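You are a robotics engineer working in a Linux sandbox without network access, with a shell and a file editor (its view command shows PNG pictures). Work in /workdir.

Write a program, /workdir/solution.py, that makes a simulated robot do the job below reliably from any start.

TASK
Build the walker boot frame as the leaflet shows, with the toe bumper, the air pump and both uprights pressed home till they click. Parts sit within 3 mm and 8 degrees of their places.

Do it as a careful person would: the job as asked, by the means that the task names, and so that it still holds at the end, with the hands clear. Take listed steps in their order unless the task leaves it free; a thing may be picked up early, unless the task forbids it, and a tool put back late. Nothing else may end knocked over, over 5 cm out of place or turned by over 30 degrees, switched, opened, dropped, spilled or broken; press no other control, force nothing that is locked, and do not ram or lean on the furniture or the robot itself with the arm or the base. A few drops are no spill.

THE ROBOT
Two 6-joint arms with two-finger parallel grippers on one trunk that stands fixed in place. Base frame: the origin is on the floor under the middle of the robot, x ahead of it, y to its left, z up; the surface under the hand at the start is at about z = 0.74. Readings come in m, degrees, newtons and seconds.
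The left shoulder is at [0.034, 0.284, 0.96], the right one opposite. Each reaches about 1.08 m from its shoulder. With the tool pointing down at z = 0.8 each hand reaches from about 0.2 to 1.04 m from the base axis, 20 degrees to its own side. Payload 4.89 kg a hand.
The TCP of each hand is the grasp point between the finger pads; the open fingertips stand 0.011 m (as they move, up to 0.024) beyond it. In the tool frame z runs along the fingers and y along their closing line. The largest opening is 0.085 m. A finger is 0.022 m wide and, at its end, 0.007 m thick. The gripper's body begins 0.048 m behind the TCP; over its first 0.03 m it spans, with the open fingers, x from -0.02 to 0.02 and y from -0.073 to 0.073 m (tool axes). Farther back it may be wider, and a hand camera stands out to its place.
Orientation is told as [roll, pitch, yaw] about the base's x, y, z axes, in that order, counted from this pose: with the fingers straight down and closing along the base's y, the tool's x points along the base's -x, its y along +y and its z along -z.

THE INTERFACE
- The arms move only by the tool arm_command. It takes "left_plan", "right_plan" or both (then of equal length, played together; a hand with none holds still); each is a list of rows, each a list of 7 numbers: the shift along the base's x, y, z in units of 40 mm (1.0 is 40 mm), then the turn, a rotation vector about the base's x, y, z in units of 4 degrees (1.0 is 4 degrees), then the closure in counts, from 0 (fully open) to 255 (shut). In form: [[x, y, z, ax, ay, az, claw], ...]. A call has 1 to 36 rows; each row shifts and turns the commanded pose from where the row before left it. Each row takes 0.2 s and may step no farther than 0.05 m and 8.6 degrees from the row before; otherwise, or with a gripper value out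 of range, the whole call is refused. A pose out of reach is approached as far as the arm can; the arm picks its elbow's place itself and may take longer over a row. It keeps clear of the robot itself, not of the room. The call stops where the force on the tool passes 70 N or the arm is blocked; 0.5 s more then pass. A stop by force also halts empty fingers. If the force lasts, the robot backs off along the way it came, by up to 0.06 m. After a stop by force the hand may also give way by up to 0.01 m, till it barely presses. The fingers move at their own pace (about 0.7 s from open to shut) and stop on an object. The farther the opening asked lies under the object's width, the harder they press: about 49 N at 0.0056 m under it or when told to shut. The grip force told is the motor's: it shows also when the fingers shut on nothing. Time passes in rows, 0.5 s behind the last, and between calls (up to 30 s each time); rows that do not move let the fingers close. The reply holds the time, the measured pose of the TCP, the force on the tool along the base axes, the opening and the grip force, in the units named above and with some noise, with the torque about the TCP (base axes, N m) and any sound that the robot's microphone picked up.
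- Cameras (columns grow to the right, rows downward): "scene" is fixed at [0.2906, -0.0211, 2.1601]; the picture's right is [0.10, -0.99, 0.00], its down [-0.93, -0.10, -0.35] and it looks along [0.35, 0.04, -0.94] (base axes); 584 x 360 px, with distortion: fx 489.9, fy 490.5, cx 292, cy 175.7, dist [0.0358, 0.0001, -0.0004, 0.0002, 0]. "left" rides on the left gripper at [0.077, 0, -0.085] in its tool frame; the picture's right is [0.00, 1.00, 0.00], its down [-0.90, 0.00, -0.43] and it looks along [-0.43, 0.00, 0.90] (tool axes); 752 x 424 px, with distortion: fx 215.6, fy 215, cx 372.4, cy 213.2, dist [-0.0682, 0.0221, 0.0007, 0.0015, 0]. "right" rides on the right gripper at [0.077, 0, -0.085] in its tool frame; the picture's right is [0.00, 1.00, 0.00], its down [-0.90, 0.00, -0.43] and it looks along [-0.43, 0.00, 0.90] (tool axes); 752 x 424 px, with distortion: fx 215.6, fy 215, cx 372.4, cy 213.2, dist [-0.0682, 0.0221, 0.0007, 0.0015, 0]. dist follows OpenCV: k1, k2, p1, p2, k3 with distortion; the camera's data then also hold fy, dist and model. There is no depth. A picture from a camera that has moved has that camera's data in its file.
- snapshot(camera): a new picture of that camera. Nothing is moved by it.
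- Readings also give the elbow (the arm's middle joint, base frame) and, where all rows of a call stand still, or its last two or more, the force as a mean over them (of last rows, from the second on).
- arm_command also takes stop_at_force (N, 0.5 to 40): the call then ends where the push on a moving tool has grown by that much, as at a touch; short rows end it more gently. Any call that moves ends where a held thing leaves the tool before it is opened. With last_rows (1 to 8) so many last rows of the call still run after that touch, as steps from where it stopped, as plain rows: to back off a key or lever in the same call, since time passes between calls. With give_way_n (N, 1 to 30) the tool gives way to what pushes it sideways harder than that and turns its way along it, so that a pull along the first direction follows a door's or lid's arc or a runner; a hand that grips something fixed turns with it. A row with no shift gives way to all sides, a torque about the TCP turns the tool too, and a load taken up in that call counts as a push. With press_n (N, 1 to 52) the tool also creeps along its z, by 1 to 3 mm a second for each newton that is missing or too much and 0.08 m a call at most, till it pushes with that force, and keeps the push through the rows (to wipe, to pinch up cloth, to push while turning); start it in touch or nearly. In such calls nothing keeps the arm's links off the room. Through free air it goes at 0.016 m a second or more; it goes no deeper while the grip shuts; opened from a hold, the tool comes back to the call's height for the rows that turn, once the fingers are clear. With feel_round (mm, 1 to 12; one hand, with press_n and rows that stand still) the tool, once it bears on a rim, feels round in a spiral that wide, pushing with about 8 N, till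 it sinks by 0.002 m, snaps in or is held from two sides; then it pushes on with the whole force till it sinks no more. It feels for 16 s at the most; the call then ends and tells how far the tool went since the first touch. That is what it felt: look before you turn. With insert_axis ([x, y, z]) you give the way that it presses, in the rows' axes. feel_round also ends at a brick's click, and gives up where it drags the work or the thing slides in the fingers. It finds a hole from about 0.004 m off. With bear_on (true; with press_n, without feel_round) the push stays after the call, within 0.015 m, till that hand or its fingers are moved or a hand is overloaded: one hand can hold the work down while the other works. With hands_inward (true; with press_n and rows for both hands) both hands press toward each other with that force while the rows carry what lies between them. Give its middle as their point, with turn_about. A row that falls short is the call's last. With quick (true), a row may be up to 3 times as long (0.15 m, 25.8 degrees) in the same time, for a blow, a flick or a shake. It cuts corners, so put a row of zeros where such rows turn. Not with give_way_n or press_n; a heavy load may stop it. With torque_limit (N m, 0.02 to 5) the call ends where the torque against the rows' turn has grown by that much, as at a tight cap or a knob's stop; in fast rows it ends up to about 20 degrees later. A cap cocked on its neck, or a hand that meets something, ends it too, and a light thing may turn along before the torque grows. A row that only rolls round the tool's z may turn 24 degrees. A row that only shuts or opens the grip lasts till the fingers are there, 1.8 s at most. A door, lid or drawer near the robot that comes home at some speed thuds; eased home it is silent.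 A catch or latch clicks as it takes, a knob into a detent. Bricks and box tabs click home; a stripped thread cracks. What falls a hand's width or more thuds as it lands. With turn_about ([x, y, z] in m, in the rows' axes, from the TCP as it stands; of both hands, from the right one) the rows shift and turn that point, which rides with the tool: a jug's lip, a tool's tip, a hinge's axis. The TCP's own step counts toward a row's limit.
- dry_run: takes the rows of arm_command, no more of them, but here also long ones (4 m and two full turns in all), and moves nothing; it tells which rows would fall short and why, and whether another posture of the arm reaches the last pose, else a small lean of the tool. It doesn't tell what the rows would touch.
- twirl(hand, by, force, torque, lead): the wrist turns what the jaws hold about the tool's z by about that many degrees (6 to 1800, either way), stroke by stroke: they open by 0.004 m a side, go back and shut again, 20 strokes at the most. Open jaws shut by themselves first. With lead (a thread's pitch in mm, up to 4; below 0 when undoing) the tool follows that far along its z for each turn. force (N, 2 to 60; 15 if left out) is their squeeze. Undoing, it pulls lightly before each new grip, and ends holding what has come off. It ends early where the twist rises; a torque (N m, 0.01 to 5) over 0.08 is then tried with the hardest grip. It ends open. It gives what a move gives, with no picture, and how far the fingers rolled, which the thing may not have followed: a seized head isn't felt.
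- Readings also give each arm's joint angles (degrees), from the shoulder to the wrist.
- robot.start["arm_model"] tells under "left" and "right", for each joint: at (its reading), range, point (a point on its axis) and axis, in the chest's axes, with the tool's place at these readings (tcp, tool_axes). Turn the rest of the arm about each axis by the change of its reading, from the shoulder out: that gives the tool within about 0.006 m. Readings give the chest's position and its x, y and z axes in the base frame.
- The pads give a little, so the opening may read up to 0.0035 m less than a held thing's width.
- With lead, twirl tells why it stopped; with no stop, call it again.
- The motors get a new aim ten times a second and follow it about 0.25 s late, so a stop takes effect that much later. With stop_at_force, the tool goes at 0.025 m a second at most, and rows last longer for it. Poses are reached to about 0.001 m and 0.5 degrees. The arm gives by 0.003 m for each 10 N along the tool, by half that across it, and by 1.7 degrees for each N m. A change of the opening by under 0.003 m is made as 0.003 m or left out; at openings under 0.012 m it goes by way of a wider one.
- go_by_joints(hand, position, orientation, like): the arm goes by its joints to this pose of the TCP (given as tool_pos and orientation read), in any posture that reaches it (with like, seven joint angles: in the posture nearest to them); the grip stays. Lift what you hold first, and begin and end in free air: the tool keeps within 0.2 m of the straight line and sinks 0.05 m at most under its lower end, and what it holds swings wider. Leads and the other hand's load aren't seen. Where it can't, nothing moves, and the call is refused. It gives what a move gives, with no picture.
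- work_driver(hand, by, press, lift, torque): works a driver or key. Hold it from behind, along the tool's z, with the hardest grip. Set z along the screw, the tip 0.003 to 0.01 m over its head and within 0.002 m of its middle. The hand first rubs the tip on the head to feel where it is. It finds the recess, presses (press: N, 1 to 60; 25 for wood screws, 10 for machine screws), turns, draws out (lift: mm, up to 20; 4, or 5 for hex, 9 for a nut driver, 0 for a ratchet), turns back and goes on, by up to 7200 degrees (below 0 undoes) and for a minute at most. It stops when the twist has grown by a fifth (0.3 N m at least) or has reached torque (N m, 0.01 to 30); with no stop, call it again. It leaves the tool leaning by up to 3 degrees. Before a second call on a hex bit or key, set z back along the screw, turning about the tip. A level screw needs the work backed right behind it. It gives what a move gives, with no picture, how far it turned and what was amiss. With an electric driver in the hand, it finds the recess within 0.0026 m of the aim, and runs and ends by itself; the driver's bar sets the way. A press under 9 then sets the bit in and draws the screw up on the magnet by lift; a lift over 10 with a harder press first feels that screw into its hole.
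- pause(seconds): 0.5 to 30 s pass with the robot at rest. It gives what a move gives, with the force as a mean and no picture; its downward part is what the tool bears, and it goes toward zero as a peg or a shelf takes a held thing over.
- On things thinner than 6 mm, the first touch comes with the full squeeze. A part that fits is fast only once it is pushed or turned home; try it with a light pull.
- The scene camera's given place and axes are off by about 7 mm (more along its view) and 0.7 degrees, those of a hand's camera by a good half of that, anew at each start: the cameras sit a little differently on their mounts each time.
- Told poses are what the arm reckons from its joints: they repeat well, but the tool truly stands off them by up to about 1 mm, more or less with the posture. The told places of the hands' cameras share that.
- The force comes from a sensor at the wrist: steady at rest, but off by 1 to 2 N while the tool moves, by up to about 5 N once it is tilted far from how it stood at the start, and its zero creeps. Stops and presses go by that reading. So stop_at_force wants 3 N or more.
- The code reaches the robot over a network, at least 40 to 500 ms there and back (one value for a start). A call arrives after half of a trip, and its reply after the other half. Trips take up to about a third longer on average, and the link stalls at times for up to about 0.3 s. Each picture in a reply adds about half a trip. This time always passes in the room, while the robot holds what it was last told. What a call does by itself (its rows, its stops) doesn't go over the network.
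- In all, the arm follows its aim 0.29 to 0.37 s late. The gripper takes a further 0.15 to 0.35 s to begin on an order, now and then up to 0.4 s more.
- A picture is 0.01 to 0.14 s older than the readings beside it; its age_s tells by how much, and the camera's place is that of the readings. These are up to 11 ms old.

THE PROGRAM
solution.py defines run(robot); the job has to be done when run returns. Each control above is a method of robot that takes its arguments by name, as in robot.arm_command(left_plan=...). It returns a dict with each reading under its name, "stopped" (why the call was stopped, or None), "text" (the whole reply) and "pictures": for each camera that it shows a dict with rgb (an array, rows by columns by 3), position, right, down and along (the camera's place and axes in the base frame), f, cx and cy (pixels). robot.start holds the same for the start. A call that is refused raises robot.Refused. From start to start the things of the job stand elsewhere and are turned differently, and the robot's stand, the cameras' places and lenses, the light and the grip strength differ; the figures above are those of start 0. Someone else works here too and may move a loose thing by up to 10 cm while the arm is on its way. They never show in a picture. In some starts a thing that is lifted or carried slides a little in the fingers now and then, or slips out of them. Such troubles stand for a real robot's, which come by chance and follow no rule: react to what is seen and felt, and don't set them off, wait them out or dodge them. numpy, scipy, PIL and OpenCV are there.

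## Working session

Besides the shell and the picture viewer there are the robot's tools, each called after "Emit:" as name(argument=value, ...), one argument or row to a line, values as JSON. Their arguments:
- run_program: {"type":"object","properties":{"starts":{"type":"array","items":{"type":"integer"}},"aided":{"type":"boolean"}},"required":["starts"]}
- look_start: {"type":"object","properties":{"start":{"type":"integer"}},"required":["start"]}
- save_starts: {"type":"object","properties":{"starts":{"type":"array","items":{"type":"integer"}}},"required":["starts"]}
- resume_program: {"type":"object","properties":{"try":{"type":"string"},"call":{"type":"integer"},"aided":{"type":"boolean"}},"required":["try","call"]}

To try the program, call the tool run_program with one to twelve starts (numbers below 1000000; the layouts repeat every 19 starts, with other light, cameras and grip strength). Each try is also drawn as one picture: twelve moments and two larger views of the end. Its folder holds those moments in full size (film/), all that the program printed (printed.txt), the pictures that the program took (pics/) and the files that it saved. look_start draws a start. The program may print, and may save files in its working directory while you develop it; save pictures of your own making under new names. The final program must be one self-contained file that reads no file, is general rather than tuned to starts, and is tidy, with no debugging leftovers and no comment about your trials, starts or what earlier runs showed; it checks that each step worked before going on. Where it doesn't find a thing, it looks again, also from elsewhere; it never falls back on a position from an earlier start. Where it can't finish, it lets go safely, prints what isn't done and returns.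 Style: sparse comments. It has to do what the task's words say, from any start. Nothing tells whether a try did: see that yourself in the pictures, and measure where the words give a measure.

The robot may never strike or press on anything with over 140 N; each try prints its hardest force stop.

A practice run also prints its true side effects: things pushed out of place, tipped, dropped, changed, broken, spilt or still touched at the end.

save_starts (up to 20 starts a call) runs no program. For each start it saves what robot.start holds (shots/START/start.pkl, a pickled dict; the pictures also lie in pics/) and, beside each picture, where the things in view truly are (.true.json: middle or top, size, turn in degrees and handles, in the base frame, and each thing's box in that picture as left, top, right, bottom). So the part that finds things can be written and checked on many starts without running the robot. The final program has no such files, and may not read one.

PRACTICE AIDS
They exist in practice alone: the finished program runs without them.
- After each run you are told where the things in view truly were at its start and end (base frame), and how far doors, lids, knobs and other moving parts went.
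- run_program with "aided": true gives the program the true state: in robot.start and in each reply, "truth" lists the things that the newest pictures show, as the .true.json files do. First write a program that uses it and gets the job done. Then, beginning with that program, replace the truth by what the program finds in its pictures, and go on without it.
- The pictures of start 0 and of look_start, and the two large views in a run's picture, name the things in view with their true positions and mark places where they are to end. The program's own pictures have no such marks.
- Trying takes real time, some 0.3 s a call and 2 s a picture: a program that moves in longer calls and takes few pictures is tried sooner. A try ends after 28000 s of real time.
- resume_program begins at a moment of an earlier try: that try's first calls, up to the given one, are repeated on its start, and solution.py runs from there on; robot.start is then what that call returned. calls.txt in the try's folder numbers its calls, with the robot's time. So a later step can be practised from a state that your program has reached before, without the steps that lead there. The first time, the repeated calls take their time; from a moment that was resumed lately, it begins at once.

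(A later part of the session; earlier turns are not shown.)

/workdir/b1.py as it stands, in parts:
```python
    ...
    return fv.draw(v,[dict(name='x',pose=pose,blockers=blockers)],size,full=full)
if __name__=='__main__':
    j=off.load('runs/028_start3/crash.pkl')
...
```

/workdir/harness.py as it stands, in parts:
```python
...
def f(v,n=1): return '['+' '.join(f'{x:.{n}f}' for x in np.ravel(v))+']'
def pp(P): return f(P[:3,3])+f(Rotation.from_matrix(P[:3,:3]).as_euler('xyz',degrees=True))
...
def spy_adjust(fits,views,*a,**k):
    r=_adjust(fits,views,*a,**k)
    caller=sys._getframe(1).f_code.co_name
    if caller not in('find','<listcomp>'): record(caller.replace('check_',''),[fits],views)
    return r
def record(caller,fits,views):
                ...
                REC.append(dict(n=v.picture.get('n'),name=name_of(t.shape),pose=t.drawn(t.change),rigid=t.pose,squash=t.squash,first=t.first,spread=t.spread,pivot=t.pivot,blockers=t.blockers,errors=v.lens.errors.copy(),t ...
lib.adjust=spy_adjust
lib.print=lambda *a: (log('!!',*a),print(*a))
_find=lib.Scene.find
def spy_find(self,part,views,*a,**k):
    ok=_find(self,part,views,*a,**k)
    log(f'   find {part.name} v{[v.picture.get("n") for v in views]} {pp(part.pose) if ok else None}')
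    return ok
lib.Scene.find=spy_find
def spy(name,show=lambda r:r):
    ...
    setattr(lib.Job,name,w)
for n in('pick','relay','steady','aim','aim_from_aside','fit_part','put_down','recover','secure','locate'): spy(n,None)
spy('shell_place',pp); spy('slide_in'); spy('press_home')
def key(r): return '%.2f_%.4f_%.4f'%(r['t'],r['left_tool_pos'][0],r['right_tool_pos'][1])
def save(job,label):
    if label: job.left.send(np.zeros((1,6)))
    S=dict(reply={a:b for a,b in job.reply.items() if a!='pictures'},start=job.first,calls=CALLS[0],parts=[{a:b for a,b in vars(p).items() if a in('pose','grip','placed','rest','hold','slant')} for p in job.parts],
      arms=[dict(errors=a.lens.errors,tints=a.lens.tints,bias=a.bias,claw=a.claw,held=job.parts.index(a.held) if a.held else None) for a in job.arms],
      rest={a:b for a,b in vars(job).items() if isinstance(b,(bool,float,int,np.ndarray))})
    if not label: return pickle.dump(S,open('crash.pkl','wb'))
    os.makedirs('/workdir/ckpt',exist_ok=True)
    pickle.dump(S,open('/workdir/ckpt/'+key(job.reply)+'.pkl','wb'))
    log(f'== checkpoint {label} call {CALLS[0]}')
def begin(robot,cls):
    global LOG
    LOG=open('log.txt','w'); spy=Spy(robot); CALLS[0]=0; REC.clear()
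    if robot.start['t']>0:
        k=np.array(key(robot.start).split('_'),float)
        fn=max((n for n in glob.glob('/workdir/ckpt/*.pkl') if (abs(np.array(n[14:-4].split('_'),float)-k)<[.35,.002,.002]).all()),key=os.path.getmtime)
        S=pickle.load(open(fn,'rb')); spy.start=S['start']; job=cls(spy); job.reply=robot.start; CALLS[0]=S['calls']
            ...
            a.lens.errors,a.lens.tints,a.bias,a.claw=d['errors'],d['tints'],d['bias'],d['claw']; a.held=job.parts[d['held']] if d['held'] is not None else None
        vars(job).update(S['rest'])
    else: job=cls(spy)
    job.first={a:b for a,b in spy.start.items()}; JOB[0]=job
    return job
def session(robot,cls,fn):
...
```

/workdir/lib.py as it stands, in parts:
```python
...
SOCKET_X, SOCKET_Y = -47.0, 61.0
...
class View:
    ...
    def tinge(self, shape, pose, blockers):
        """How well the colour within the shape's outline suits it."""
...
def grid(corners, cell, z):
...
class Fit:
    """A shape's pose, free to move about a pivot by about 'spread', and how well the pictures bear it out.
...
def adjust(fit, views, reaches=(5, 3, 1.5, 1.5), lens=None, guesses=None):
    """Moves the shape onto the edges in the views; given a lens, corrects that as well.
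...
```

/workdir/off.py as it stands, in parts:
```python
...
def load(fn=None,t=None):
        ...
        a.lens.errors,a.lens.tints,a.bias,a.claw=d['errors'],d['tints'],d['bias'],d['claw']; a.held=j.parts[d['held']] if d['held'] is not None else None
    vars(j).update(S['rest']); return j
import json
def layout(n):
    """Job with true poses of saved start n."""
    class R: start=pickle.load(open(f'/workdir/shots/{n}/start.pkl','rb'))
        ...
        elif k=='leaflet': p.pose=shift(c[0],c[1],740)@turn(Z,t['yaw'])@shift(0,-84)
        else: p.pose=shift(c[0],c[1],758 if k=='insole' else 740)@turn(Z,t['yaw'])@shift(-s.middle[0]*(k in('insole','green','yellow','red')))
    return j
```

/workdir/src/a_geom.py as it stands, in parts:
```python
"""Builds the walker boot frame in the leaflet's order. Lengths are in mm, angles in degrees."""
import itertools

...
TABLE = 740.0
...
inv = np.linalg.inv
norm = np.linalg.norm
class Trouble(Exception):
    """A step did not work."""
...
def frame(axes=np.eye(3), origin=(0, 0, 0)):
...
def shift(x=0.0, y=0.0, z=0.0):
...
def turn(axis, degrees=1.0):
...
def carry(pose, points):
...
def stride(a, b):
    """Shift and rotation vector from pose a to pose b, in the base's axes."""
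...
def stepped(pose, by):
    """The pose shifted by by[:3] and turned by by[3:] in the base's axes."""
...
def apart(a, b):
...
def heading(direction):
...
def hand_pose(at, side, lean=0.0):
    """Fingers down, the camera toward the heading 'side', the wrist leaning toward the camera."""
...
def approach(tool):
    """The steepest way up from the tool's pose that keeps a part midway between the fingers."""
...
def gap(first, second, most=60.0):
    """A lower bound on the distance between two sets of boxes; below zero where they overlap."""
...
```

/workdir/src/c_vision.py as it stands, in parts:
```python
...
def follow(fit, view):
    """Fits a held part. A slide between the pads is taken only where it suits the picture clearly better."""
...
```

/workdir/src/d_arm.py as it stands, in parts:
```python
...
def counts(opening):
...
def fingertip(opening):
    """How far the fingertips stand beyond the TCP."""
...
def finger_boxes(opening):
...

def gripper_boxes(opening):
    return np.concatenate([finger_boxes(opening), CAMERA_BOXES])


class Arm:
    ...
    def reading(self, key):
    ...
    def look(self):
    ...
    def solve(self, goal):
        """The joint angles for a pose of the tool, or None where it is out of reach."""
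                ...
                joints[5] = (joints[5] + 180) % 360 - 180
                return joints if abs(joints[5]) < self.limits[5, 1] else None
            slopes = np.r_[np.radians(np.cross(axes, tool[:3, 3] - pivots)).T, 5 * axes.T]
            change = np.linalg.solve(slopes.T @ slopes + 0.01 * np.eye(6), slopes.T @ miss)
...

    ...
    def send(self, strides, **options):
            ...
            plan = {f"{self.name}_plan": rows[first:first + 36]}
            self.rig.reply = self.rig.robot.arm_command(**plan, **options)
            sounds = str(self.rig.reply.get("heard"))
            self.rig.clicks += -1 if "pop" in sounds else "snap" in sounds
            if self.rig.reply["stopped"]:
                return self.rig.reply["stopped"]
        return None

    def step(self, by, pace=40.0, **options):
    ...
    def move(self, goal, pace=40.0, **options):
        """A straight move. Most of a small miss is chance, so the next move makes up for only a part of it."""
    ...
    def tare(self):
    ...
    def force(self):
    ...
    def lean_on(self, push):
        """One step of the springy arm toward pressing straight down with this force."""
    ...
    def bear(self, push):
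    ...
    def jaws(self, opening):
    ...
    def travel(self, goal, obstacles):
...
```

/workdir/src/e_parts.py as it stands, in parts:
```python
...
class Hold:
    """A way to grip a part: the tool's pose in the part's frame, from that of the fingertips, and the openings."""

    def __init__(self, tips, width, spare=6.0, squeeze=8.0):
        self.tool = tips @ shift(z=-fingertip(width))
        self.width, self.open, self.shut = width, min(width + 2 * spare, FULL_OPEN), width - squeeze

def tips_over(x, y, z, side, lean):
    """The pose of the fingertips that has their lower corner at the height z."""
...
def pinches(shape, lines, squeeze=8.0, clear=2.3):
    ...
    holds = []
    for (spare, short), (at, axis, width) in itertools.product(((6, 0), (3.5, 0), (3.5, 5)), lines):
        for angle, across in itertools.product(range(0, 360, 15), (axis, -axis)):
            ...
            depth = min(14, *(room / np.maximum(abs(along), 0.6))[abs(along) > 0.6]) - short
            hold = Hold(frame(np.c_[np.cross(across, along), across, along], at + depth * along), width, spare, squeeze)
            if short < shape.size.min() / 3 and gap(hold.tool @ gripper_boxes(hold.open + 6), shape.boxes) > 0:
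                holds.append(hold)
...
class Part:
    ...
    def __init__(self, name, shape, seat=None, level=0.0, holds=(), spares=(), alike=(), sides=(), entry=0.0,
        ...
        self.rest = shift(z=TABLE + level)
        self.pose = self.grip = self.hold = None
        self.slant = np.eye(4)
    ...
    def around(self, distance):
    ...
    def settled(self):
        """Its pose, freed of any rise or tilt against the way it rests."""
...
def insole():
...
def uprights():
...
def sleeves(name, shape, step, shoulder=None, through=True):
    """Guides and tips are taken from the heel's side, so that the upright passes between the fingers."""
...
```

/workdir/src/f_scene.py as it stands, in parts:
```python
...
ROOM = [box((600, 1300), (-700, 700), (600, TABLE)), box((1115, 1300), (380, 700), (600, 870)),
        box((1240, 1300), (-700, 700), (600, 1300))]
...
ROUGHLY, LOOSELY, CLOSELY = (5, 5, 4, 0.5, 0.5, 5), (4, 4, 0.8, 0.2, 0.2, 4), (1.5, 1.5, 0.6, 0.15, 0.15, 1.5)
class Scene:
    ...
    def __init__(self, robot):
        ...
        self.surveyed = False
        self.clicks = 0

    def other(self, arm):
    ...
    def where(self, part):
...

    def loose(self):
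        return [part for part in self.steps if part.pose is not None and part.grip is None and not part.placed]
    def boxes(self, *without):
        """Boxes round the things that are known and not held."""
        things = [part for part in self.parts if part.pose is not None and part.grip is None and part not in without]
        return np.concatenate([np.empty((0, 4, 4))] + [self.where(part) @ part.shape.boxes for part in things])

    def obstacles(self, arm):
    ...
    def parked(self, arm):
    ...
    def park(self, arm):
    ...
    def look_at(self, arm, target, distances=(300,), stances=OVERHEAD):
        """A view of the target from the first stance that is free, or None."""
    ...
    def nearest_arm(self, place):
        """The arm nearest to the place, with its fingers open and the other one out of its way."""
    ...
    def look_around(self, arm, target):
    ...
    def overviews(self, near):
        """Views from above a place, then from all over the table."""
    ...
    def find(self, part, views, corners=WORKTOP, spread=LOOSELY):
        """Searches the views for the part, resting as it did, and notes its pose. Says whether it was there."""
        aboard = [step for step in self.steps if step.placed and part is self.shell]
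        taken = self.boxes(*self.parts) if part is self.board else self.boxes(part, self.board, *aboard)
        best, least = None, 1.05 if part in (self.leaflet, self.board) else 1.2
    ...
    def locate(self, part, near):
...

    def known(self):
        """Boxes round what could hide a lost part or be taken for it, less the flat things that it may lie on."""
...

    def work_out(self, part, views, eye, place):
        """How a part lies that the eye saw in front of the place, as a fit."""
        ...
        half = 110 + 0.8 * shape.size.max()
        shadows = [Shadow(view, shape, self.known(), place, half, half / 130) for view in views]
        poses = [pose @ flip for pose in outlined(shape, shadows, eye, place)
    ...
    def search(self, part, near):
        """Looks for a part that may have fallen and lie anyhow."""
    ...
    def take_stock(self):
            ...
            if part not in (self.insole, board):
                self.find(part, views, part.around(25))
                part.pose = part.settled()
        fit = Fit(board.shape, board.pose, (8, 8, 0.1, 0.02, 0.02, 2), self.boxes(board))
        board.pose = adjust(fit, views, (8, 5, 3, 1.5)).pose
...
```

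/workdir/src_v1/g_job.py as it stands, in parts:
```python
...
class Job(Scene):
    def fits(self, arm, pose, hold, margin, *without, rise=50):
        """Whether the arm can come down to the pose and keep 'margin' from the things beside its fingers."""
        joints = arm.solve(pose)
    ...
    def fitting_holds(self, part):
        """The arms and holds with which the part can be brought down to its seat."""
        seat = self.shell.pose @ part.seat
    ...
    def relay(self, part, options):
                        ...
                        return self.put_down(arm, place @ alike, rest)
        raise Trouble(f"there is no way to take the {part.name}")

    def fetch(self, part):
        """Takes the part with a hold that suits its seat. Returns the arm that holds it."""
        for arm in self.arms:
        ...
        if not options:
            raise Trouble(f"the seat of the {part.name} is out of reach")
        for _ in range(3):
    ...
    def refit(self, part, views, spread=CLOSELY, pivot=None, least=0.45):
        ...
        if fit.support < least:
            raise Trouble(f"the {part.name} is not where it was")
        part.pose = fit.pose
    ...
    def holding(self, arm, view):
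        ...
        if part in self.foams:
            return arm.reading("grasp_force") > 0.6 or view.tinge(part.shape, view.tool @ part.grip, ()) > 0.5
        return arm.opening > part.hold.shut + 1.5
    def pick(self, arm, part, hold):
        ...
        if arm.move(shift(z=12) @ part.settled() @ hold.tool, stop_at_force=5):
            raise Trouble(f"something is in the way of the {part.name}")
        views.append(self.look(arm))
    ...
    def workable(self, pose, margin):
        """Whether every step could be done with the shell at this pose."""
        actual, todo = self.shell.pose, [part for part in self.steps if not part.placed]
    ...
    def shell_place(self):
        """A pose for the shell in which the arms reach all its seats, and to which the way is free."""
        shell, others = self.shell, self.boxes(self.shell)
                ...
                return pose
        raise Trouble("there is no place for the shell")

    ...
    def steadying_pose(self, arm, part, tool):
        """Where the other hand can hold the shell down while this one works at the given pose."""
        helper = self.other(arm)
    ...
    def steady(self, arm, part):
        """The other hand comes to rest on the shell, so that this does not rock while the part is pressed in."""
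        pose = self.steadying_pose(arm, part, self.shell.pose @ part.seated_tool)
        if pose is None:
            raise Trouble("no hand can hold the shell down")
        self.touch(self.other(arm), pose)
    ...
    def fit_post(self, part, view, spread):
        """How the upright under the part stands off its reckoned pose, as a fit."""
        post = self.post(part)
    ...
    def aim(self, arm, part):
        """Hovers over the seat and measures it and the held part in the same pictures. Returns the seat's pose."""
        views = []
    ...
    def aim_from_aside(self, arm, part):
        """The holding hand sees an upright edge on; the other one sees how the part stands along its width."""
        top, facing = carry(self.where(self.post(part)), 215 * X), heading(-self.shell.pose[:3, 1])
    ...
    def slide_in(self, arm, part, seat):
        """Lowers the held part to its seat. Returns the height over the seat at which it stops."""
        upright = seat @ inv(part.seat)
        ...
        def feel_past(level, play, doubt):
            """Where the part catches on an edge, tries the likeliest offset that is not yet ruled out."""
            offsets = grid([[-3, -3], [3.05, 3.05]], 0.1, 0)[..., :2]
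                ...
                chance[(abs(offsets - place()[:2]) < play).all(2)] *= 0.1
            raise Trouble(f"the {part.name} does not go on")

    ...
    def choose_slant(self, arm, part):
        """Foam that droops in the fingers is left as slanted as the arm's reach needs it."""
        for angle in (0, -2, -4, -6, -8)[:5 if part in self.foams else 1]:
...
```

```bash
cd /workdir && rm src/g_job.py && cat > src/g_handling.py <<'E'
# ---------------------------------------------------------------- taking, carrying and putting down

IN_HAND = (1.5, 1, 0.8, 0.4, 1.5, 0.6, 0.02)
HEADINGS = (-90, -110, -70, -135, 90, 70, 110, 45, 180, 0)


class Handler(Scene):

    def fits(self, arm, pose, hold, margin, part, rise=50):
        """Whether the arm can come down to the pose and keep 'margin' from the things beside its fingers."""
        if pose[2, 2] > -0.45 or abs(pose[2, 1]) > 0.6 or norm(pose[:3, 3] - 300 * pose[:3, 2] - arm.pivots[0]) > 1000:
            return False
        under, beside, up = self.ground(part), self.upstanding(part), approach(pose)

        def clear(boxes):
            return gap(boxes, under, 0) > -1 and gap(boxes, beside, margin + 1) > margin

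        if not all(clear(shift(*height * up) @ pose @ gripper_boxes(hold.open)) for height in (0, 20)):
            return False
        joints = arm.solve(pose)
        return joints is not None and arm.solve(shift(*rise * up) @ pose) is not None \
            and clear(arm.body(joints, hold.open, loaded=False))

    def fitting_holds(self, part):
        """The arms and holds with which the part can be brought down to its seat."""
        seat = self.shell.pose @ part.seat
        lift = part.entry if part in self.foams else 0
        return [(arm, hold) for hold in part.holds for arm in self.arms
                if self.fits(arm, shift(z=lift) @ seat @ hold.tool, hold, 1, part, rise=part.entry - lift + 32)]

    def way_to_take(self, part, pose, options, margin):
        for (arm, hold), alike in itertools.product(options, part.alike):
            if self.fits(arm, pose @ alike @ hold.tool, hold, margin, part):
                return arm, hold, pose @ alike
        return None

    def places(self, part):
        """Free poses in which the part could be put down."""
        shape, board, everything = part.shape, self.board, self.boxes(part)
        sites = [carry(board.pose, (x, 0, 8)) for x in (-10, 15, -35)]
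        for x, y in itertools.product((690, 800), (60, -410)):
            sites.append(max(grid([[x, y], [x + 110, y + 420]], 30, TABLE).reshape(-1, 3),
                             key=lambda site: gap(shift(*site)[None], everything, 90) - 0.02 * abs(site[1])))
        poses = []
        for side, site, yaw in itertools.product(part.sides, sites, HEADINGS):
            pose = turn(Z, yaw) @ side @ shift(*-shape.middle)
            poses.append(shift(*site - carry(pose, shape.points)[:, 2].min() * Z) @ pose)
        poses += [twin.home for twin in self.steps if twin.shape is shape]
        others = self.boxes(part, board)
        return [pose for pose in poses if gap(pose @ shape.boxes, others) > 20
                and gap(shift(z=4) @ pose @ shape.boxes, board.pose @ board.shape.boxes) > 0]

    def relay(self, part, options):
        """Moves the part a step toward lying where and how it can be taken for fitting. Says whether it could."""
        places = self.places(part)
        ways = sorted(itertools.product(part.spares, [part.pose @ alike for alike in part.alike], self.arms),
                      key=lambda way: round((way[1] @ way[0].tool)[2, 2] + 0.25 * way[0].rank, 1))
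        for _ in range(3):
            goals = [place for place in places if self.way_to_take(part, place, options, 6)]
            for margin, (hold, pose, arm) in itertools.product((6, 1.5), ways):
                if self.fits(arm, pose @ hold.tool, hold, margin, part):
                    for place in goals:
                        if self.fits(arm, place @ hold.tool, hold, 6, part):
                            self.pick(arm, part, hold, pose)
                            self.put_down(arm, place)
                            return True
            options = [(arm, hold) for arm, hold in itertools.product(self.arms, part.spares) if hold.rank == 0
                       and any(self.fits(arm, place @ hold.tool, hold, 6, part) for place in goals)]
        return False

    def make_room(self, part):
        """Moves away a loose part that lies close by. Says whether it could."""
        return any(gap(other.pose @ other.shape.boxes, part.pose @ part.shape.boxes) < 20
                   and self.relay(other, self.fitting_holds(other)) for other in self.loose() if other is not part)

    def fetch(self, part):
        """Takes the part with a hold that suits its seat. Returns the arm that holds it."""
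        for arm in self.arms:
            if arm.held is part:
                return arm
        options = self.fitting_holds(part)
        if not options:
            raise Trouble(f"the seat of the {part.name} is out of reach")
        for _ in range(5):
            way = self.way_to_take(part, part.pose, options, 6) or self.way_to_take(part, part.pose, options, 2.5)
            if way:
                self.pick(way[0], part, *way[1:])
                return way[0]
            if not self.relay(part, options) and not self.make_room(part):
                break
        raise Trouble(f"there is no way to take the {part.name}")

    def carried(self):
        return [arm.tool @ arm.held.grip @ arm.held.shape.boxes for arm in self.arms if arm.held]

    def refit(self, part, views, spread=CLOSELY, pivot=None, least=0.42):
        blockers = np.concatenate([self.boxes(part, self.board), *self.carried()])
        fit = adjust(Fit(part.shape, part.settled(), spread, blockers, pivot), views)
        if fit.support < least or fit.latest < 0.7 * least:
            raise Trouble(f"the {part.name} is not where it was")
        part.pose = fit.pose

    def holding(self, arm, view=None):
        """Foam hardly keeps the fingers apart, so it is known by their force and by its colour."""
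        part = arm.held
        if part in self.foams:
            return view is None or arm.reading("grasp_force") > 0.6 \
                or view.tinge(part.shape, view.tool @ part.grip, ()) > 0.5
        return arm.opening > part.hold.shut + 1.5

    def check_grip(self, arm, view):
        """Measures how the part sits in the fingers. Says whether the picture showed that."""
        part = arm.held
        if not self.holding(arm, view):
            raise Trouble(f"the {part.name} is not in the fingers")
        squash = min(1.0, arm.opening / part.soft) if part.soft and part.hold.width > 35 else 1.0
        fit = Fit(part.shape, view.tool @ part.grip, IN_HAND, self.boxes(), view.tool @ shift(z=12), squash)
        fit = follow(fit, view)
        if fit.support > 0.25:
            part.grip = inv(view.tool) @ fit.pose
        return fit.support > 0.25

    def pick(self, arm, part, hold, pose):
        self.focus = part
        part.rest, part.pose = part.rest @ inv(part.pose) @ pose, pose
        self.park(self.other(arm))
        arm.claw = counts(hold.open)
        up = approach(pose @ hold.tool)
        self.travel(arm, shift(*50 * up) @ pose @ hold.tool)
        views = [self.look(arm)]
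        self.refit(part, views, LOOSELY)
        arm.move(shift(*12 * up) @ part.settled() @ hold.tool, stop_at_force=5)
        views.append(self.look(arm))
        self.refit(part, views)
        arm.move(part.pose @ hold.tool, stop_at_force=5)
        miss = inv(arm.tool) @ part.pose @ hold.tool
        if norm(miss[:3, 3]) > 4:
            raise Trouble(f"something is in the way of the {part.name}")
        arm.jaws(hold.shut)
        part.grip, part.hold, arm.held = shift(miss[0, 3], 0, miss[2, 3]) @ inv(hold.tool), hold, part
        if arm.opening > hold.width + 3.5:
            self.release(arm, hold.open)
            raise Trouble(f"the {part.name} does not lie as it seemed")
        if part is not self.shell:
            off = part.middle - carry(self.shell.pose @ part.seat, part.shape.middle)
            arm.step(max(25, (part.entry + 20 - off[2]) * (norm(off[:2]) < 15)) * Z)
            self.check_grip(arm, self.look(arm))

    def release(self, arm, opening):
        part = arm.held
        part.pose, part.grip, arm.held = arm.tool @ part.grip, None, None
        arm.jaws(opening)

    def put_down(self, arm, place):
        part = arm.held
        self.travel(arm, shift(z=25) @ place @ inv(part.grip))
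        self.check_grip(arm, self.look(arm))
        arm.move(shift(z=20) @ place @ inv(part.grip), stop_at_force=5)
        arm.move(shift(z=-3) @ place @ inv(part.grip), stop_at_force=3.5)
        self.release(arm, part.hold.open)
        part.rest = place
        arm.step(45 * Z)

    def lay_aside(self, arm):
        part = arm.held
        options = self.fitting_holds(part)
        places = [place for place in self.places(part) if self.fits(arm, place @ inv(part.grip), part.hold, 6, part)]
        if not places:
            raise Trouble(f"there is no place for the {part.name}")
        self.put_down(arm, next((place for place in places if self.way_to_take(part, place, options, 6)), places[0]))


E
cat > src/h_job.py <<'E'
# ---------------------------------------------------------------- the work

AT_SEAT = (1.5, 1.5, 0.4, 0.1, 0.1, 0.4)


class Job(Handler):

    def workable(self, pose, margin):
        """Whether every step could be done with the shell at this pose."""
        actual, todo = self.shell.pose, [part for part in self.steps if not part.placed]
        self.shell.pose = pose
        try:
            for part in todo:
                options = self.fitting_holds(part)
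                if not options or part in self.uprights and not self.way_to_take(part, part.home, options, margin):
                    return False
                arm, hold = options[0]
                if part.steady_at and self.steadying_pose(arm, part, pose @ part.seat @ hold.tool) is None:
                    return False
                part.placed = True
            return True
        finally:
            self.shell.pose = actual
            for part in todo:
                part.placed = False

    def shell_place(self):
        """A pose for the shell in which the arms reach all its seats, and to which the way is free."""
        shell, others = self.shell, self.boxes(self.shell, *self.fitted())
        start = shell.settled()
        offsets = itertools.product(range(-20, 21, 10), range(-60, 61, 15), (0, 4, -4))
        poses = [shift(895 + x, 80 + y, TABLE) @ turn(Z, -78 + yaw)
                 for x, y, yaw in sorted(offsets, key=lambda by: norm(np.multiply(by, (1, 0.5, 3))))]
        for (margin, brush), pose in itertools.product(((8, 0), (4, 0), (3, 30)), poses):
            rooms = [gap(stepped(start, share * stride(start, pose)) @ shell.shape.boxes, others)
                     for share in np.linspace(0, 1, 7)]
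            if rooms[-1] > margin and min(rooms) + brush > min(margin, rooms[0] - 1) and self.workable(pose, margin):
                return pose
        raise Trouble("there is no place for the shell")

    def draw_shell(self, shell):
        """Draws the shell by its near socket to where the arms can work on it."""
        arm, goal = self.left, self.shell_place()
        if max(np.divide(apart(shell.pose, goal), (5, 2))) < 1:
            return
        if self.uprights[1].placed:
            raise Trouble("the shell cannot be taken hold of")
        hold = Hold(hand_pose((SOCKET_X, -SOCKET_Y, 73), 180), 18.9, spare=10)
        self.pick(arm, shell, hold, shell.pose)
        arm.step(3 * Z)
        arm.move(shift(z=3) @ goal @ inv(shell.grip), pace=12)
        arm.step(-3 * Z)
        self.release(arm, hold.open)
        arm.step(55 * Z)
        self.refit(shell, [self.look(arm)], LOOSELY)
        if not self.workable(shell.pose, 2.5):
            raise Trouble("the shell has not come to its place")

    def steadying_pose(self, arm, part, tool):
        """Where the other hand can hold the shell down while this one works at the given pose."""
        helper, (*point, end) = self.other(arm), part.steady_at
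        busy = np.concatenate([arm.body(arm.solve(shift(z=z) @ tool), 55) for z in (0, part.entry + 30)])
        for lean, side in itertools.product((0, 10, 20, 30, 40), (0, 30) if end else (0, -30, -60, -90)):
            pose = self.shell.pose @ Hold(tips_over(*point, end + side, lean), 0).tool
            joints = helper.solve(pose)
            if joints is not None and helper.solve(shift(z=25) @ pose) is not None:
                body = helper.body(joints, 0)
                if gap(body, busy) > 15 and gap(shift(z=4) @ body, self.boxes(part)) > 1:
                    return pose
        return None

    def steady(self, arm, part):
        """The other hand comes to rest on the shell, so that this does not rock while the part is pressed in."""
        tool = self.shell.pose @ part.seated_tool
        reached = all(arm.solve(shift(z=z) @ tool) is not None for z in (0, part.entry + 30))
        pose = self.steadying_pose(arm, part, tool) if reached else None
        if pose is None:
            raise Trouble("no hand can hold the shell down")
        self.touch(self.other(arm), pose)
        self.other(arm).bear(12)

    def touch(self, arm, pose, opening=0, rise=25):
        arm.claw = counts(opening)
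        self.travel(arm, shift(z=rise) @ pose)
        arm.tare()
        arm.move(shift(z=-6) @ pose, stop_at_force=4)

    def post(self, part):
        return self.uprights[int(part.seat[1, 3] < 0)]

    def fit_post(self, part, view, spread):
        """How the upright under the part stands off its reckoned pose, as a fit."""
        post = self.post(part)
        stand = self.where(post)
        blockers = np.concatenate([self.boxes(post), *self.carried()])
        return adjust(Fit(post.shape, stand, spread, blockers, stand @ shift(x=200)), [view])

    def hover(self, part, height):
        return shift(z=part.entry + height) @ self.shell.pose @ part.seated_tool

    def choose_slant(self, arm, part):
        """Foam that droops in the fingers is left as slanted as the arm's reach needs it."""
        for angle in (0, -2, -4, -6, -8) if part in self.foams else ():
            part.slant = shift(15) @ turn(Y, angle) @ shift(-15)
            if arm.solve(self.hover(part, 36)) is not None:
                return

    def aim(self, arm, part):
        """Hovers over the seat and measures it and the held part in the same pictures. Returns the seat's pose."""
        views = []
        for height in (32, 13 if part in self.sleeves else 7):
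            arm.move(self.hover(part, height), stop_at_force=8)
            views.append(self.look(arm))
            if not self.check_grip(arm, views[-1]) or max(np.divide(apart(inv(part.grip), part.hold.tool), 15)) > 1:
                raise Trouble(f"the {part.name} sits badly in the fingers")
            self.refit(self.shell, views, AT_SEAT, self.shell.pose @ part.seat, 0.28)
        seat = self.shell.pose @ part.seat
        if part in self.sleeves:
            self.aim_from_aside(arm, part)
            fit = self.fit_post(part, views[-1], (0.1, 0.1, 0.7, 0.03, 0.2, 0.03))
            seat = fit.pose @ inv(fit.first) @ seat
        return seat

    def aim_from_aside(self, arm, part):
        """The holding hand sees an upright edge on; the other one sees how the part stands along its width."""
        top, facing = carry(self.where(self.post(part)), 215 * X), heading(-self.shell.pose[:3, 1])
        stances = [(facing + side, lean) for side in (20, 35, 5) for lean in (35, 25, 45)]
        view = self.look_at(self.other(arm), top, [240], stances)
        if view is None:
            return
        view.fingers = np.concatenate([view.tool @ finger_boxes(self.other(arm).opening),
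                                       arm.tool @ finger_boxes(arm.opening)])
        post = self.fit_post(part, view, (2, 2, 1, 0.03, 0.03, 0.4))
        seen = post.pose @ inv(post.first) @ arm.tool
        fit = follow(Fit(part.shape, seen @ part.grip, (2, 0.05, 2, 0.03, 0.1, 0.03), self.boxes(), seen), view)
        if min(post.support, fit.support) > 0.5:
            part.grip = inv(seen) @ fit.pose

    def slide_in(self, arm, part, seat):
        """Lowers the held part to its seat. Returns the height over the seat at which it stops."""
        shell = seat @ inv(part.seat)

        def tool(offset, z):
            return shell @ shift(*offset, z) @ part.seated_tool

        def place():
            return (arm.tool[:3, 3] - tool((0, 0), 0)[:3, 3]) @ shell[:3, :3]

        def go(offset, z):
            arm.move(tool(offset, z), stop_at_force=8 if part.clicks else 3.5)
            if not self.holding(arm):
                raise Trouble(f"the {part.name} is not in the fingers")

        def feel_past(level, play, doubt):
            """Where the part catches on an edge, tries the likeliest offset that is not yet ruled out."""
            offsets = grid([[-3, -3], [3.05, 3.05]], 0.1, 0)[..., :2]
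            chance = np.exp(-0.5 * ((offsets / doubt) ** 2).sum(2))
            for _ in range(10):
                odds = cv2.GaussianBlur(chance, (0, 0), 3)
                offset = offsets[np.unravel_index(odds.argmax(), odds.shape)]
                go(offset, level + 3)
                go(offset, level - 9)
                if place()[2] < level - 3.5:
                    return offset
                chance[(abs(offsets - place()[:2]) < play).all(2)] *= 0.1
            raise Trouble(f"the {part.name} does not go on")

        arm.tare()
        offset = feel_past(part.entry, part.play, 0.8)
        if part.shoulder:
            offset = feel_past(part.shoulder, (0.45, 9), (0.7, 0.01))
        go(offset, -3)
        return place()[2]

    def press_home(self, arm, due, helper=None):
        """Presses harder and harder until the clicks are as many as are due. Says whether they came."""
        for _ in range(16):
            if self.clicks >= due or arm.force[2] > 54:
                break
            if helper:
                helper.bear(np.clip(arm.force[2] + 10, 28, 50))
            arm.lean_on(arm.force[2] + 10)
        arm.bear(0)
        return self.clicks >= due

    def secure(self, first, due):
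        """Presses the uprights home again after one has come out of its catch."""
        for post in sorted(set(self.uprights) & set(self.fitted()), key=lambda post: post is not first):
            top = carry(self.where(post), (215 + 4 * self.sleeves[self.uprights.index(post) - 2].placed) * X)
            poses = [Hold(tips_over(*top, heading(-self.shell.pose[:3, 1]), lean), 0).tool for lean in (0, 10, 20, 30)]
            for arm, pose in itertools.product(self.arms, poses):
                if self.clicks < due and all(arm.solve(shift(z=z) @ pose) is not None for z in (0, 25)):
                    self.park(self.other(arm))
                    self.touch(arm, pose)
                    self.press_home(arm, due)
                    arm.step(25 * Z)
                    break
        if self.clicks < due:
            print("An upright was pressed again, but no click was heard.")
        self.clicks = due

    def pat_down(self, arm, part):
        """Presses foam down on both sides of the pegs."""
        pose = self.where(part) @ Hold(tips_over(15, 0, part.shape.size[2], 180, 7), 18).tool
        self.touch(arm, pose, 18, part.entry + 10)
        arm.bear(7)
        arm.step(45 * Z)

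    def seated(self, part, views, within=3.2):
        seat, blockers = self.shell.pose @ part.seat, self.boxes(part)
        fit = adjust(Fit(part.shape, seat, (0.7, 0.7, 3, 0.7, 1.5, 1), blockers), views)
        coloured = part in self.uprights or max(view.tinge(part.shape, fit.pose, blockers) for view in views) > 0
        return coloured and fit.support > 0.45 and norm(fit.change[:3]) < within and norm(fit.change[3:6]) < 5

    def fit_part(self, part):
        arm = self.fetch(part)
        helper = self.other(arm) if part.steady_at else None
        self.choose_slant(arm, part)
        self.travel(arm, self.hover(part, 32))
        if helper:
            self.steady(arm, part)
        seat, due = self.aim(arm, part), self.clicks_due(part)
        try:
            height = self.slide_in(arm, part, seat)
            if height > (5 if part in self.sleeves else 14) or part.clicks and not self.press_home(arm, due, helper):
                raise Trouble(f"the {part.name} does not go home")
        except Trouble:
            arm.step((self.hover(part, 5)[2, 3] - arm.tool[2, 3]) * Z, 20)
            raise
        self.release(arm, part.hold.width + 4 if part in self.foams else part.hold.open)
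        part.placed = True
        arm.step(-45 * arm.tool[:3, 2])
        if helper:
            helper.step(50 * Z)
        if part in self.foams and not self.seated(part, [self.look(arm)], 2):
            self.pat_down(arm, part)
        elif part in self.foams or part.clicks:
            return
        if not self.seated(part, [self.look(arm)]):
            part.placed = False
            raise Trouble(f"the {part.name} is not in its seat")

    def clicks_due(self, *parts):
        return sum(part.clicks for part in {*self.fitted(), *parts})

    def check_shell(self):
        shell = self.shell
        try:
            self.refit(shell, [view for _, view, _ in itertools.islice(self.overviews(shell.middle), 1)], LOOSELY)
        except Trouble:
            self.locate(shell, shell.middle)

    def recover(self, again):
        """Lifts the hands clear and finds out how things stand. After a second failure a held part is taken anew."""
        part, before = self.focus, self.shell.pose
        for arm in self.arms:
            if not self.parked(arm):
                arm.step(30 * Z)
        holder = next((arm for arm in self.arms if arm.held), None)
        kept = holder and self.holding(holder, self.look(holder))
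        if kept and not again:
            return
        if kept:
            self.lay_aside(holder)
        elif holder:
            self.release(holder, part.hold.open)
        if not kept and part is not self.shell and not part.placed:
            if part.pose is not None:
                part.last_seen, part.pose = part.middle, None
            self.check_shell()
            self.retrieve(part)
        else:
            self.check_shell()
        if part is not self.shell and max(np.divide(apart(before, self.shell.pose), (10, 4))) > 1 \
                and not self.workable(self.shell.pose, 2.5):
            self.draw_shell(self.shell)

    def retrieve(self, part):
        """Finds a part that was lost from sight. It may have fallen into its seat."""
        seat = self.shell.pose @ part.seat
        middle = carry(seat, part.shape.middle)
        if norm((part.last_seen - middle)[:2]) < 40 and part is next(step for step in self.steps if not step.placed):
            views = self.look_around(self.nearest_arm(middle), middle)
            if views and self.seated(part, views):
                part.pose = part.rest = seat
                part.placed = not part.clicks or self.clicks >= self.clicks_due(part)
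                return
        self.search(part, part.last_seen)

    def persist(self, step, part):
        self.focus = part
        for attempt in range(7):
            try:
                if attempt:
                    self.recover(attempt > 1)
                if not part.placed:
                    step(part)
                if self.clicks < self.clicks_due():
                    self.secure(self.post(part), self.clicks_due())
                return
            except Trouble as trouble:
                print(f"Trouble: {trouble}.")
        raise Trouble(f"the {part.name} could not be put in its place")

    def build(self):
        self.take_stock()
        self.persist(self.draw_shell, self.shell)
        for part in self.steps:
            self.persist(self.fit_part, part)
            self.shell.shape.colour += " " + part.shape.colour

    def finish(self):
        """Puts down what is still held and takes the hands away."""
        for arm in sorted(self.arms, key=lambda arm: not arm.held):
            try:
                if arm.held:
                    self.lay_aside(arm)
                self.park(arm)
            except Trouble:
                if arm.held:
                    arm.step((TABLE + 20 - arm.tool[2, 3]) * Z, stop_at_force=4)
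                    self.release(arm, arm.held.hold.open)
                arm.step(80 * Z)


def run(robot):
    job = Job(robot)
    try:
        job.build()
    except Trouble as trouble:
        print(f"Stopped: {trouble}.")
    job.finish()
    missing = [part.name for part in job.steps if not part.placed]
    print(f"Not fitted: {', '.join(missing)}." if missing else "The walker boot frame is built.")
E
python - <<'E'
def sub(fn,a,b,c=1):
    s=open(fn).read(); assert s.count(a)>=1,(fn,a); open(fn,'w').write(s.replace(a,b,c))
P='src/e_parts.py';F='src/f_scene.py';D='src/d_arm.py'
sub(P,'spare=6.0, squeeze=8.0):\n        self.tool = tips @ shift(z=-fingertip(width))','spare=6.0, squeeze=8.0, rank=0):\n        self.tool, self.rank = tips @ shift(z=-fingertip(width)), rank')
sub(P,'''    for (spare, short), (at, axis, width) in itertools.product(((6, 0), (3.5, 0), (3.5, 5)), lines):''','''    for (rank, spare, short), (at, axis, width) in itertools.product(((0, 6, 0), (1, 3.5, 0), (2, 3.5, 5)), lines):''')
sub(P,'''            hold = Hold(frame(np.c_[np.cross(across, along), across, along], at + depth * along), width, spare, squeeze)
''','''            tips = frame(np.c_[np.cross(across, along), across, along], at + depth * along)
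            hold = Hold(tips, width, spare, squeeze, rank)
''')
sub(P,'self.pose = self.grip = self.hold = None','self.pose = self.home = self.last_seen = self.grip = self.hold = None')
sub(F,'''        self.clicks = 0
''','''        self.focus = None
        self.clicks = 0
''')
sub(F,'''    def loose(self):''','''    def fitted(self):
        return [part for part in self.steps if part.placed]

    def loose(self):''')
sub(F,'''        things = [part for part in self.parts if part.pose is not None and part.grip is None and part not in without]
        return np.concatenate([np.empty((0, 4, 4))] + [self.where(part) @ part.shape.boxes for part in things])
''','''        return self.boxes_of(part for part in self.parts if part not in without)

    def boxes_of(self, parts):
        known = [part for part in parts if part.placed or part.pose is not None and part.grip is None]
        return np.concatenate([np.empty((0, 4, 4))] + [self.where(part) @ part.shape.boxes for part in known])

    def ground(self, part):
        """Boxes round the flat things on which the part may lie."""
        flats = [flat for flat in (self.board, *self.foams) if flat is not part]
        return np.concatenate([ROOM[:1], self.boxes_of(flats), self.shell.pose @ self.shell.shape.boxes[:1]])

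    def upstanding(self, part):
        """Boxes round all else that is about the part."""
        return np.concatenate([ROOM[1:], self.boxes(part, self.board, self.shell, *self.foams),
                               self.shell.pose @ self.shell.shape.boxes[1:]])
''')
s=open(F).read(); a=s.index('    def known(self):'); b=s.index('    def work_out('); s=s[:a]+s[b:]
s=s.replace('self.known()','self.upstanding(part)')
s=s.replace('''        aboard = [step for step in self.steps if step.placed and part is self.shell]
''','''        aboard = self.fitted() if part is self.shell else []
''')
s=s.replace('''                self.find(part, views, part.around(25))
                part.pose = part.settled()
''','''                self.find(part, views, part.around(25))
            part.pose = part.home = part.settled()
''')
open(F,'w').write(s)
sub(D,'''            self.rig.reply = self.rig.robot.arm_command(**plan, **options)
''','''            try:
                self.rig.reply = self.rig.robot.arm_command(**plan, **options)
            except self.rig.robot.Refused as refusal:
                raise Trouble(f"a move was refused: {refusal}") from refusal
''')
sub(D,'''def gripper_boxes(opening):''','''@functools.lru_cache(maxsize=256)
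def gripper_boxes(opening):''')
sub('src/a_geom.py','import itertools','import functools\nimport itertools')
H='harness.py'
sub(H,"('pose','grip','placed','rest','hold','slant')","('pose','grip','placed','rest','hold','slant','home','last_seen')")
sub(H,"'recover','secure','locate')","'recover','secure','locate','search','retrieve','lay_aside','pat_down','check_shell')")
sub(H,"spy('press_home')","spy('press_home'); spy('seated'); spy('work_out',lambda t:f'{pp(t.pose)} sup{t.support:.2f} n{t.seen}')")
sub(H,"    if caller not in('find','<listcomp>'): record","    if caller not in('find','<listcomp>','<genexpr>','follow'): record")
sub(H,"lib.adjust=spy_adjust","""lib.adjust=spy_adjust
_follow=lib.follow
def spy_follow(fit,view):
    r=_follow(fit,view); record(sys._getframe(1).f_code.co_name.replace('check_',''),[fit],[view])
    if r is not fit: record('SLID',[r],[view]); log('   slid by',f(stride(inv(view.tool)@fit.first@inv(fit.first)@fit.pivot,inv(view.tool)@r.pose@inv(fit.first)@fit.pivot)))
    return r
lib.follow=spy_follow""")
sub(H,"        vars(job).update(S['rest'])","""        vars(job).update(S['rest'])
        for p in job.parts:
            if p.home is None and p.pose is not None: p.home=p.settled()
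            if p.placed: job.shell.shape.colour+=' '+p.shape.colour""")
sub('off.py',"    vars(j).update(S['rest']); return j","""    vars(j).update(S['rest'])
    for p in j.parts:
        if p.home is None and p.pose is not None: p.home=p.settled()
    return j""")
sub('off.py',"""    return j
""" if False else "in('insole','green','yellow','red')))\n","""in('insole','green','yellow','red')))
        p.home=p.pose
    if j.board.pose[:3,0]@(j.insole.middle-j.board.middle)<0: j.board.pose=j.board.pose@turn(Z,180)
""")
E
./build.sh && cat > p2.py <<'E'
"""offline plan of the whole build for saved layouts"""
import off,time,sys
from lib import *
def fake(j):
    log=[]
    def pick(arm,part,hold,pose):
        T=pose@hold.tool; log.append(f"{arm.name[0]}{'xyz'[abs(hold.tool[:3,1]).argmax()]}{np.degrees(np.arccos(-T[2,2])):.0f}r{hold.rank}"); part.pose=pose; j.cur=part
    def put(arm,place): j.cur.pose=j.cur.rest=place; m=j.cur.middle; log.append(f'>({m[0]:.0f},{m[1]:.0f},{m[2]:.0f})')
    j.pick,j.put_down=pick,put; return log
if __name__=='__main__':
  for n in map(int,sys.argv[1:]):
    t=time.time(); j=off.layout(n); log=fake(j)
    try:
        j.shell.pose=j.shell_place(); log.append(str(j.shell.pose[:2,3].round())+'%.0f'%heading(j.shell.pose[:3,0]))
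        for p in j.steps: log.append('|'); j.fetch(p); p.placed=True
    except Trouble as e: log.append('!!'+str(e))
    print(n,''.join(log),'%.0fs'%(time.time()-t))
E
python p2.py 0 3 6 13
```

```text
0 [895.  80.]-78|ly0r0|ly0r0|ly0r0|ly0r0|ly25r0|rx10r0|ly45r0|ly45r0|ly34r0|ly34r0|ly40r0|ry15r0>(730,52,762)ly40r0|ry15r0>(730,52,760)ly40r0|ry15r0>(730,52,760)ly40r0 3s
3 [905.  80.]-78|ly7r0|ly0r0|ly0r0|ly0r0|ly35r0|rx10r0|ly45r0|ly45r0|ly40r0|ry15r0>(728,29,762)ly40r0|ry15r0>(728,29,762)ly40r0|ly40r0|ry15r0>(728,29,760)ly40r0|ry15r0>(728,29,760)ly40r0 5s
6 [895.  80.]-78|ly0r0|ly0r0|ly0r0|ly0r0|ly15r0|rx10r0|ly45r0|ly45r0|ry15r0>(721,32,762)ly40r0|ly40r0|rx15r0>(721,32,762)ly40r0|ry15r0>(721,32,762)ly40r0|ry15r0>(721,32,760)ly40r0|ry15r0>(721,32,760)ly40r0 4s
13 [895.  80.]-78|ly0r0|ly0r0|ly30r0>(709,28,752)ly0r0|ly0r0|ly25r0|rx10r0|ly45r0|ly45r0|ly40r0|ly40r0|ry15r0>(709,53,762)ly40r0|ry15r0>(709,53,762)ly40r0|ry15r0>(709,53,760)ly40r0|ry15r0>(709,53,760)ly40r0 4s
```

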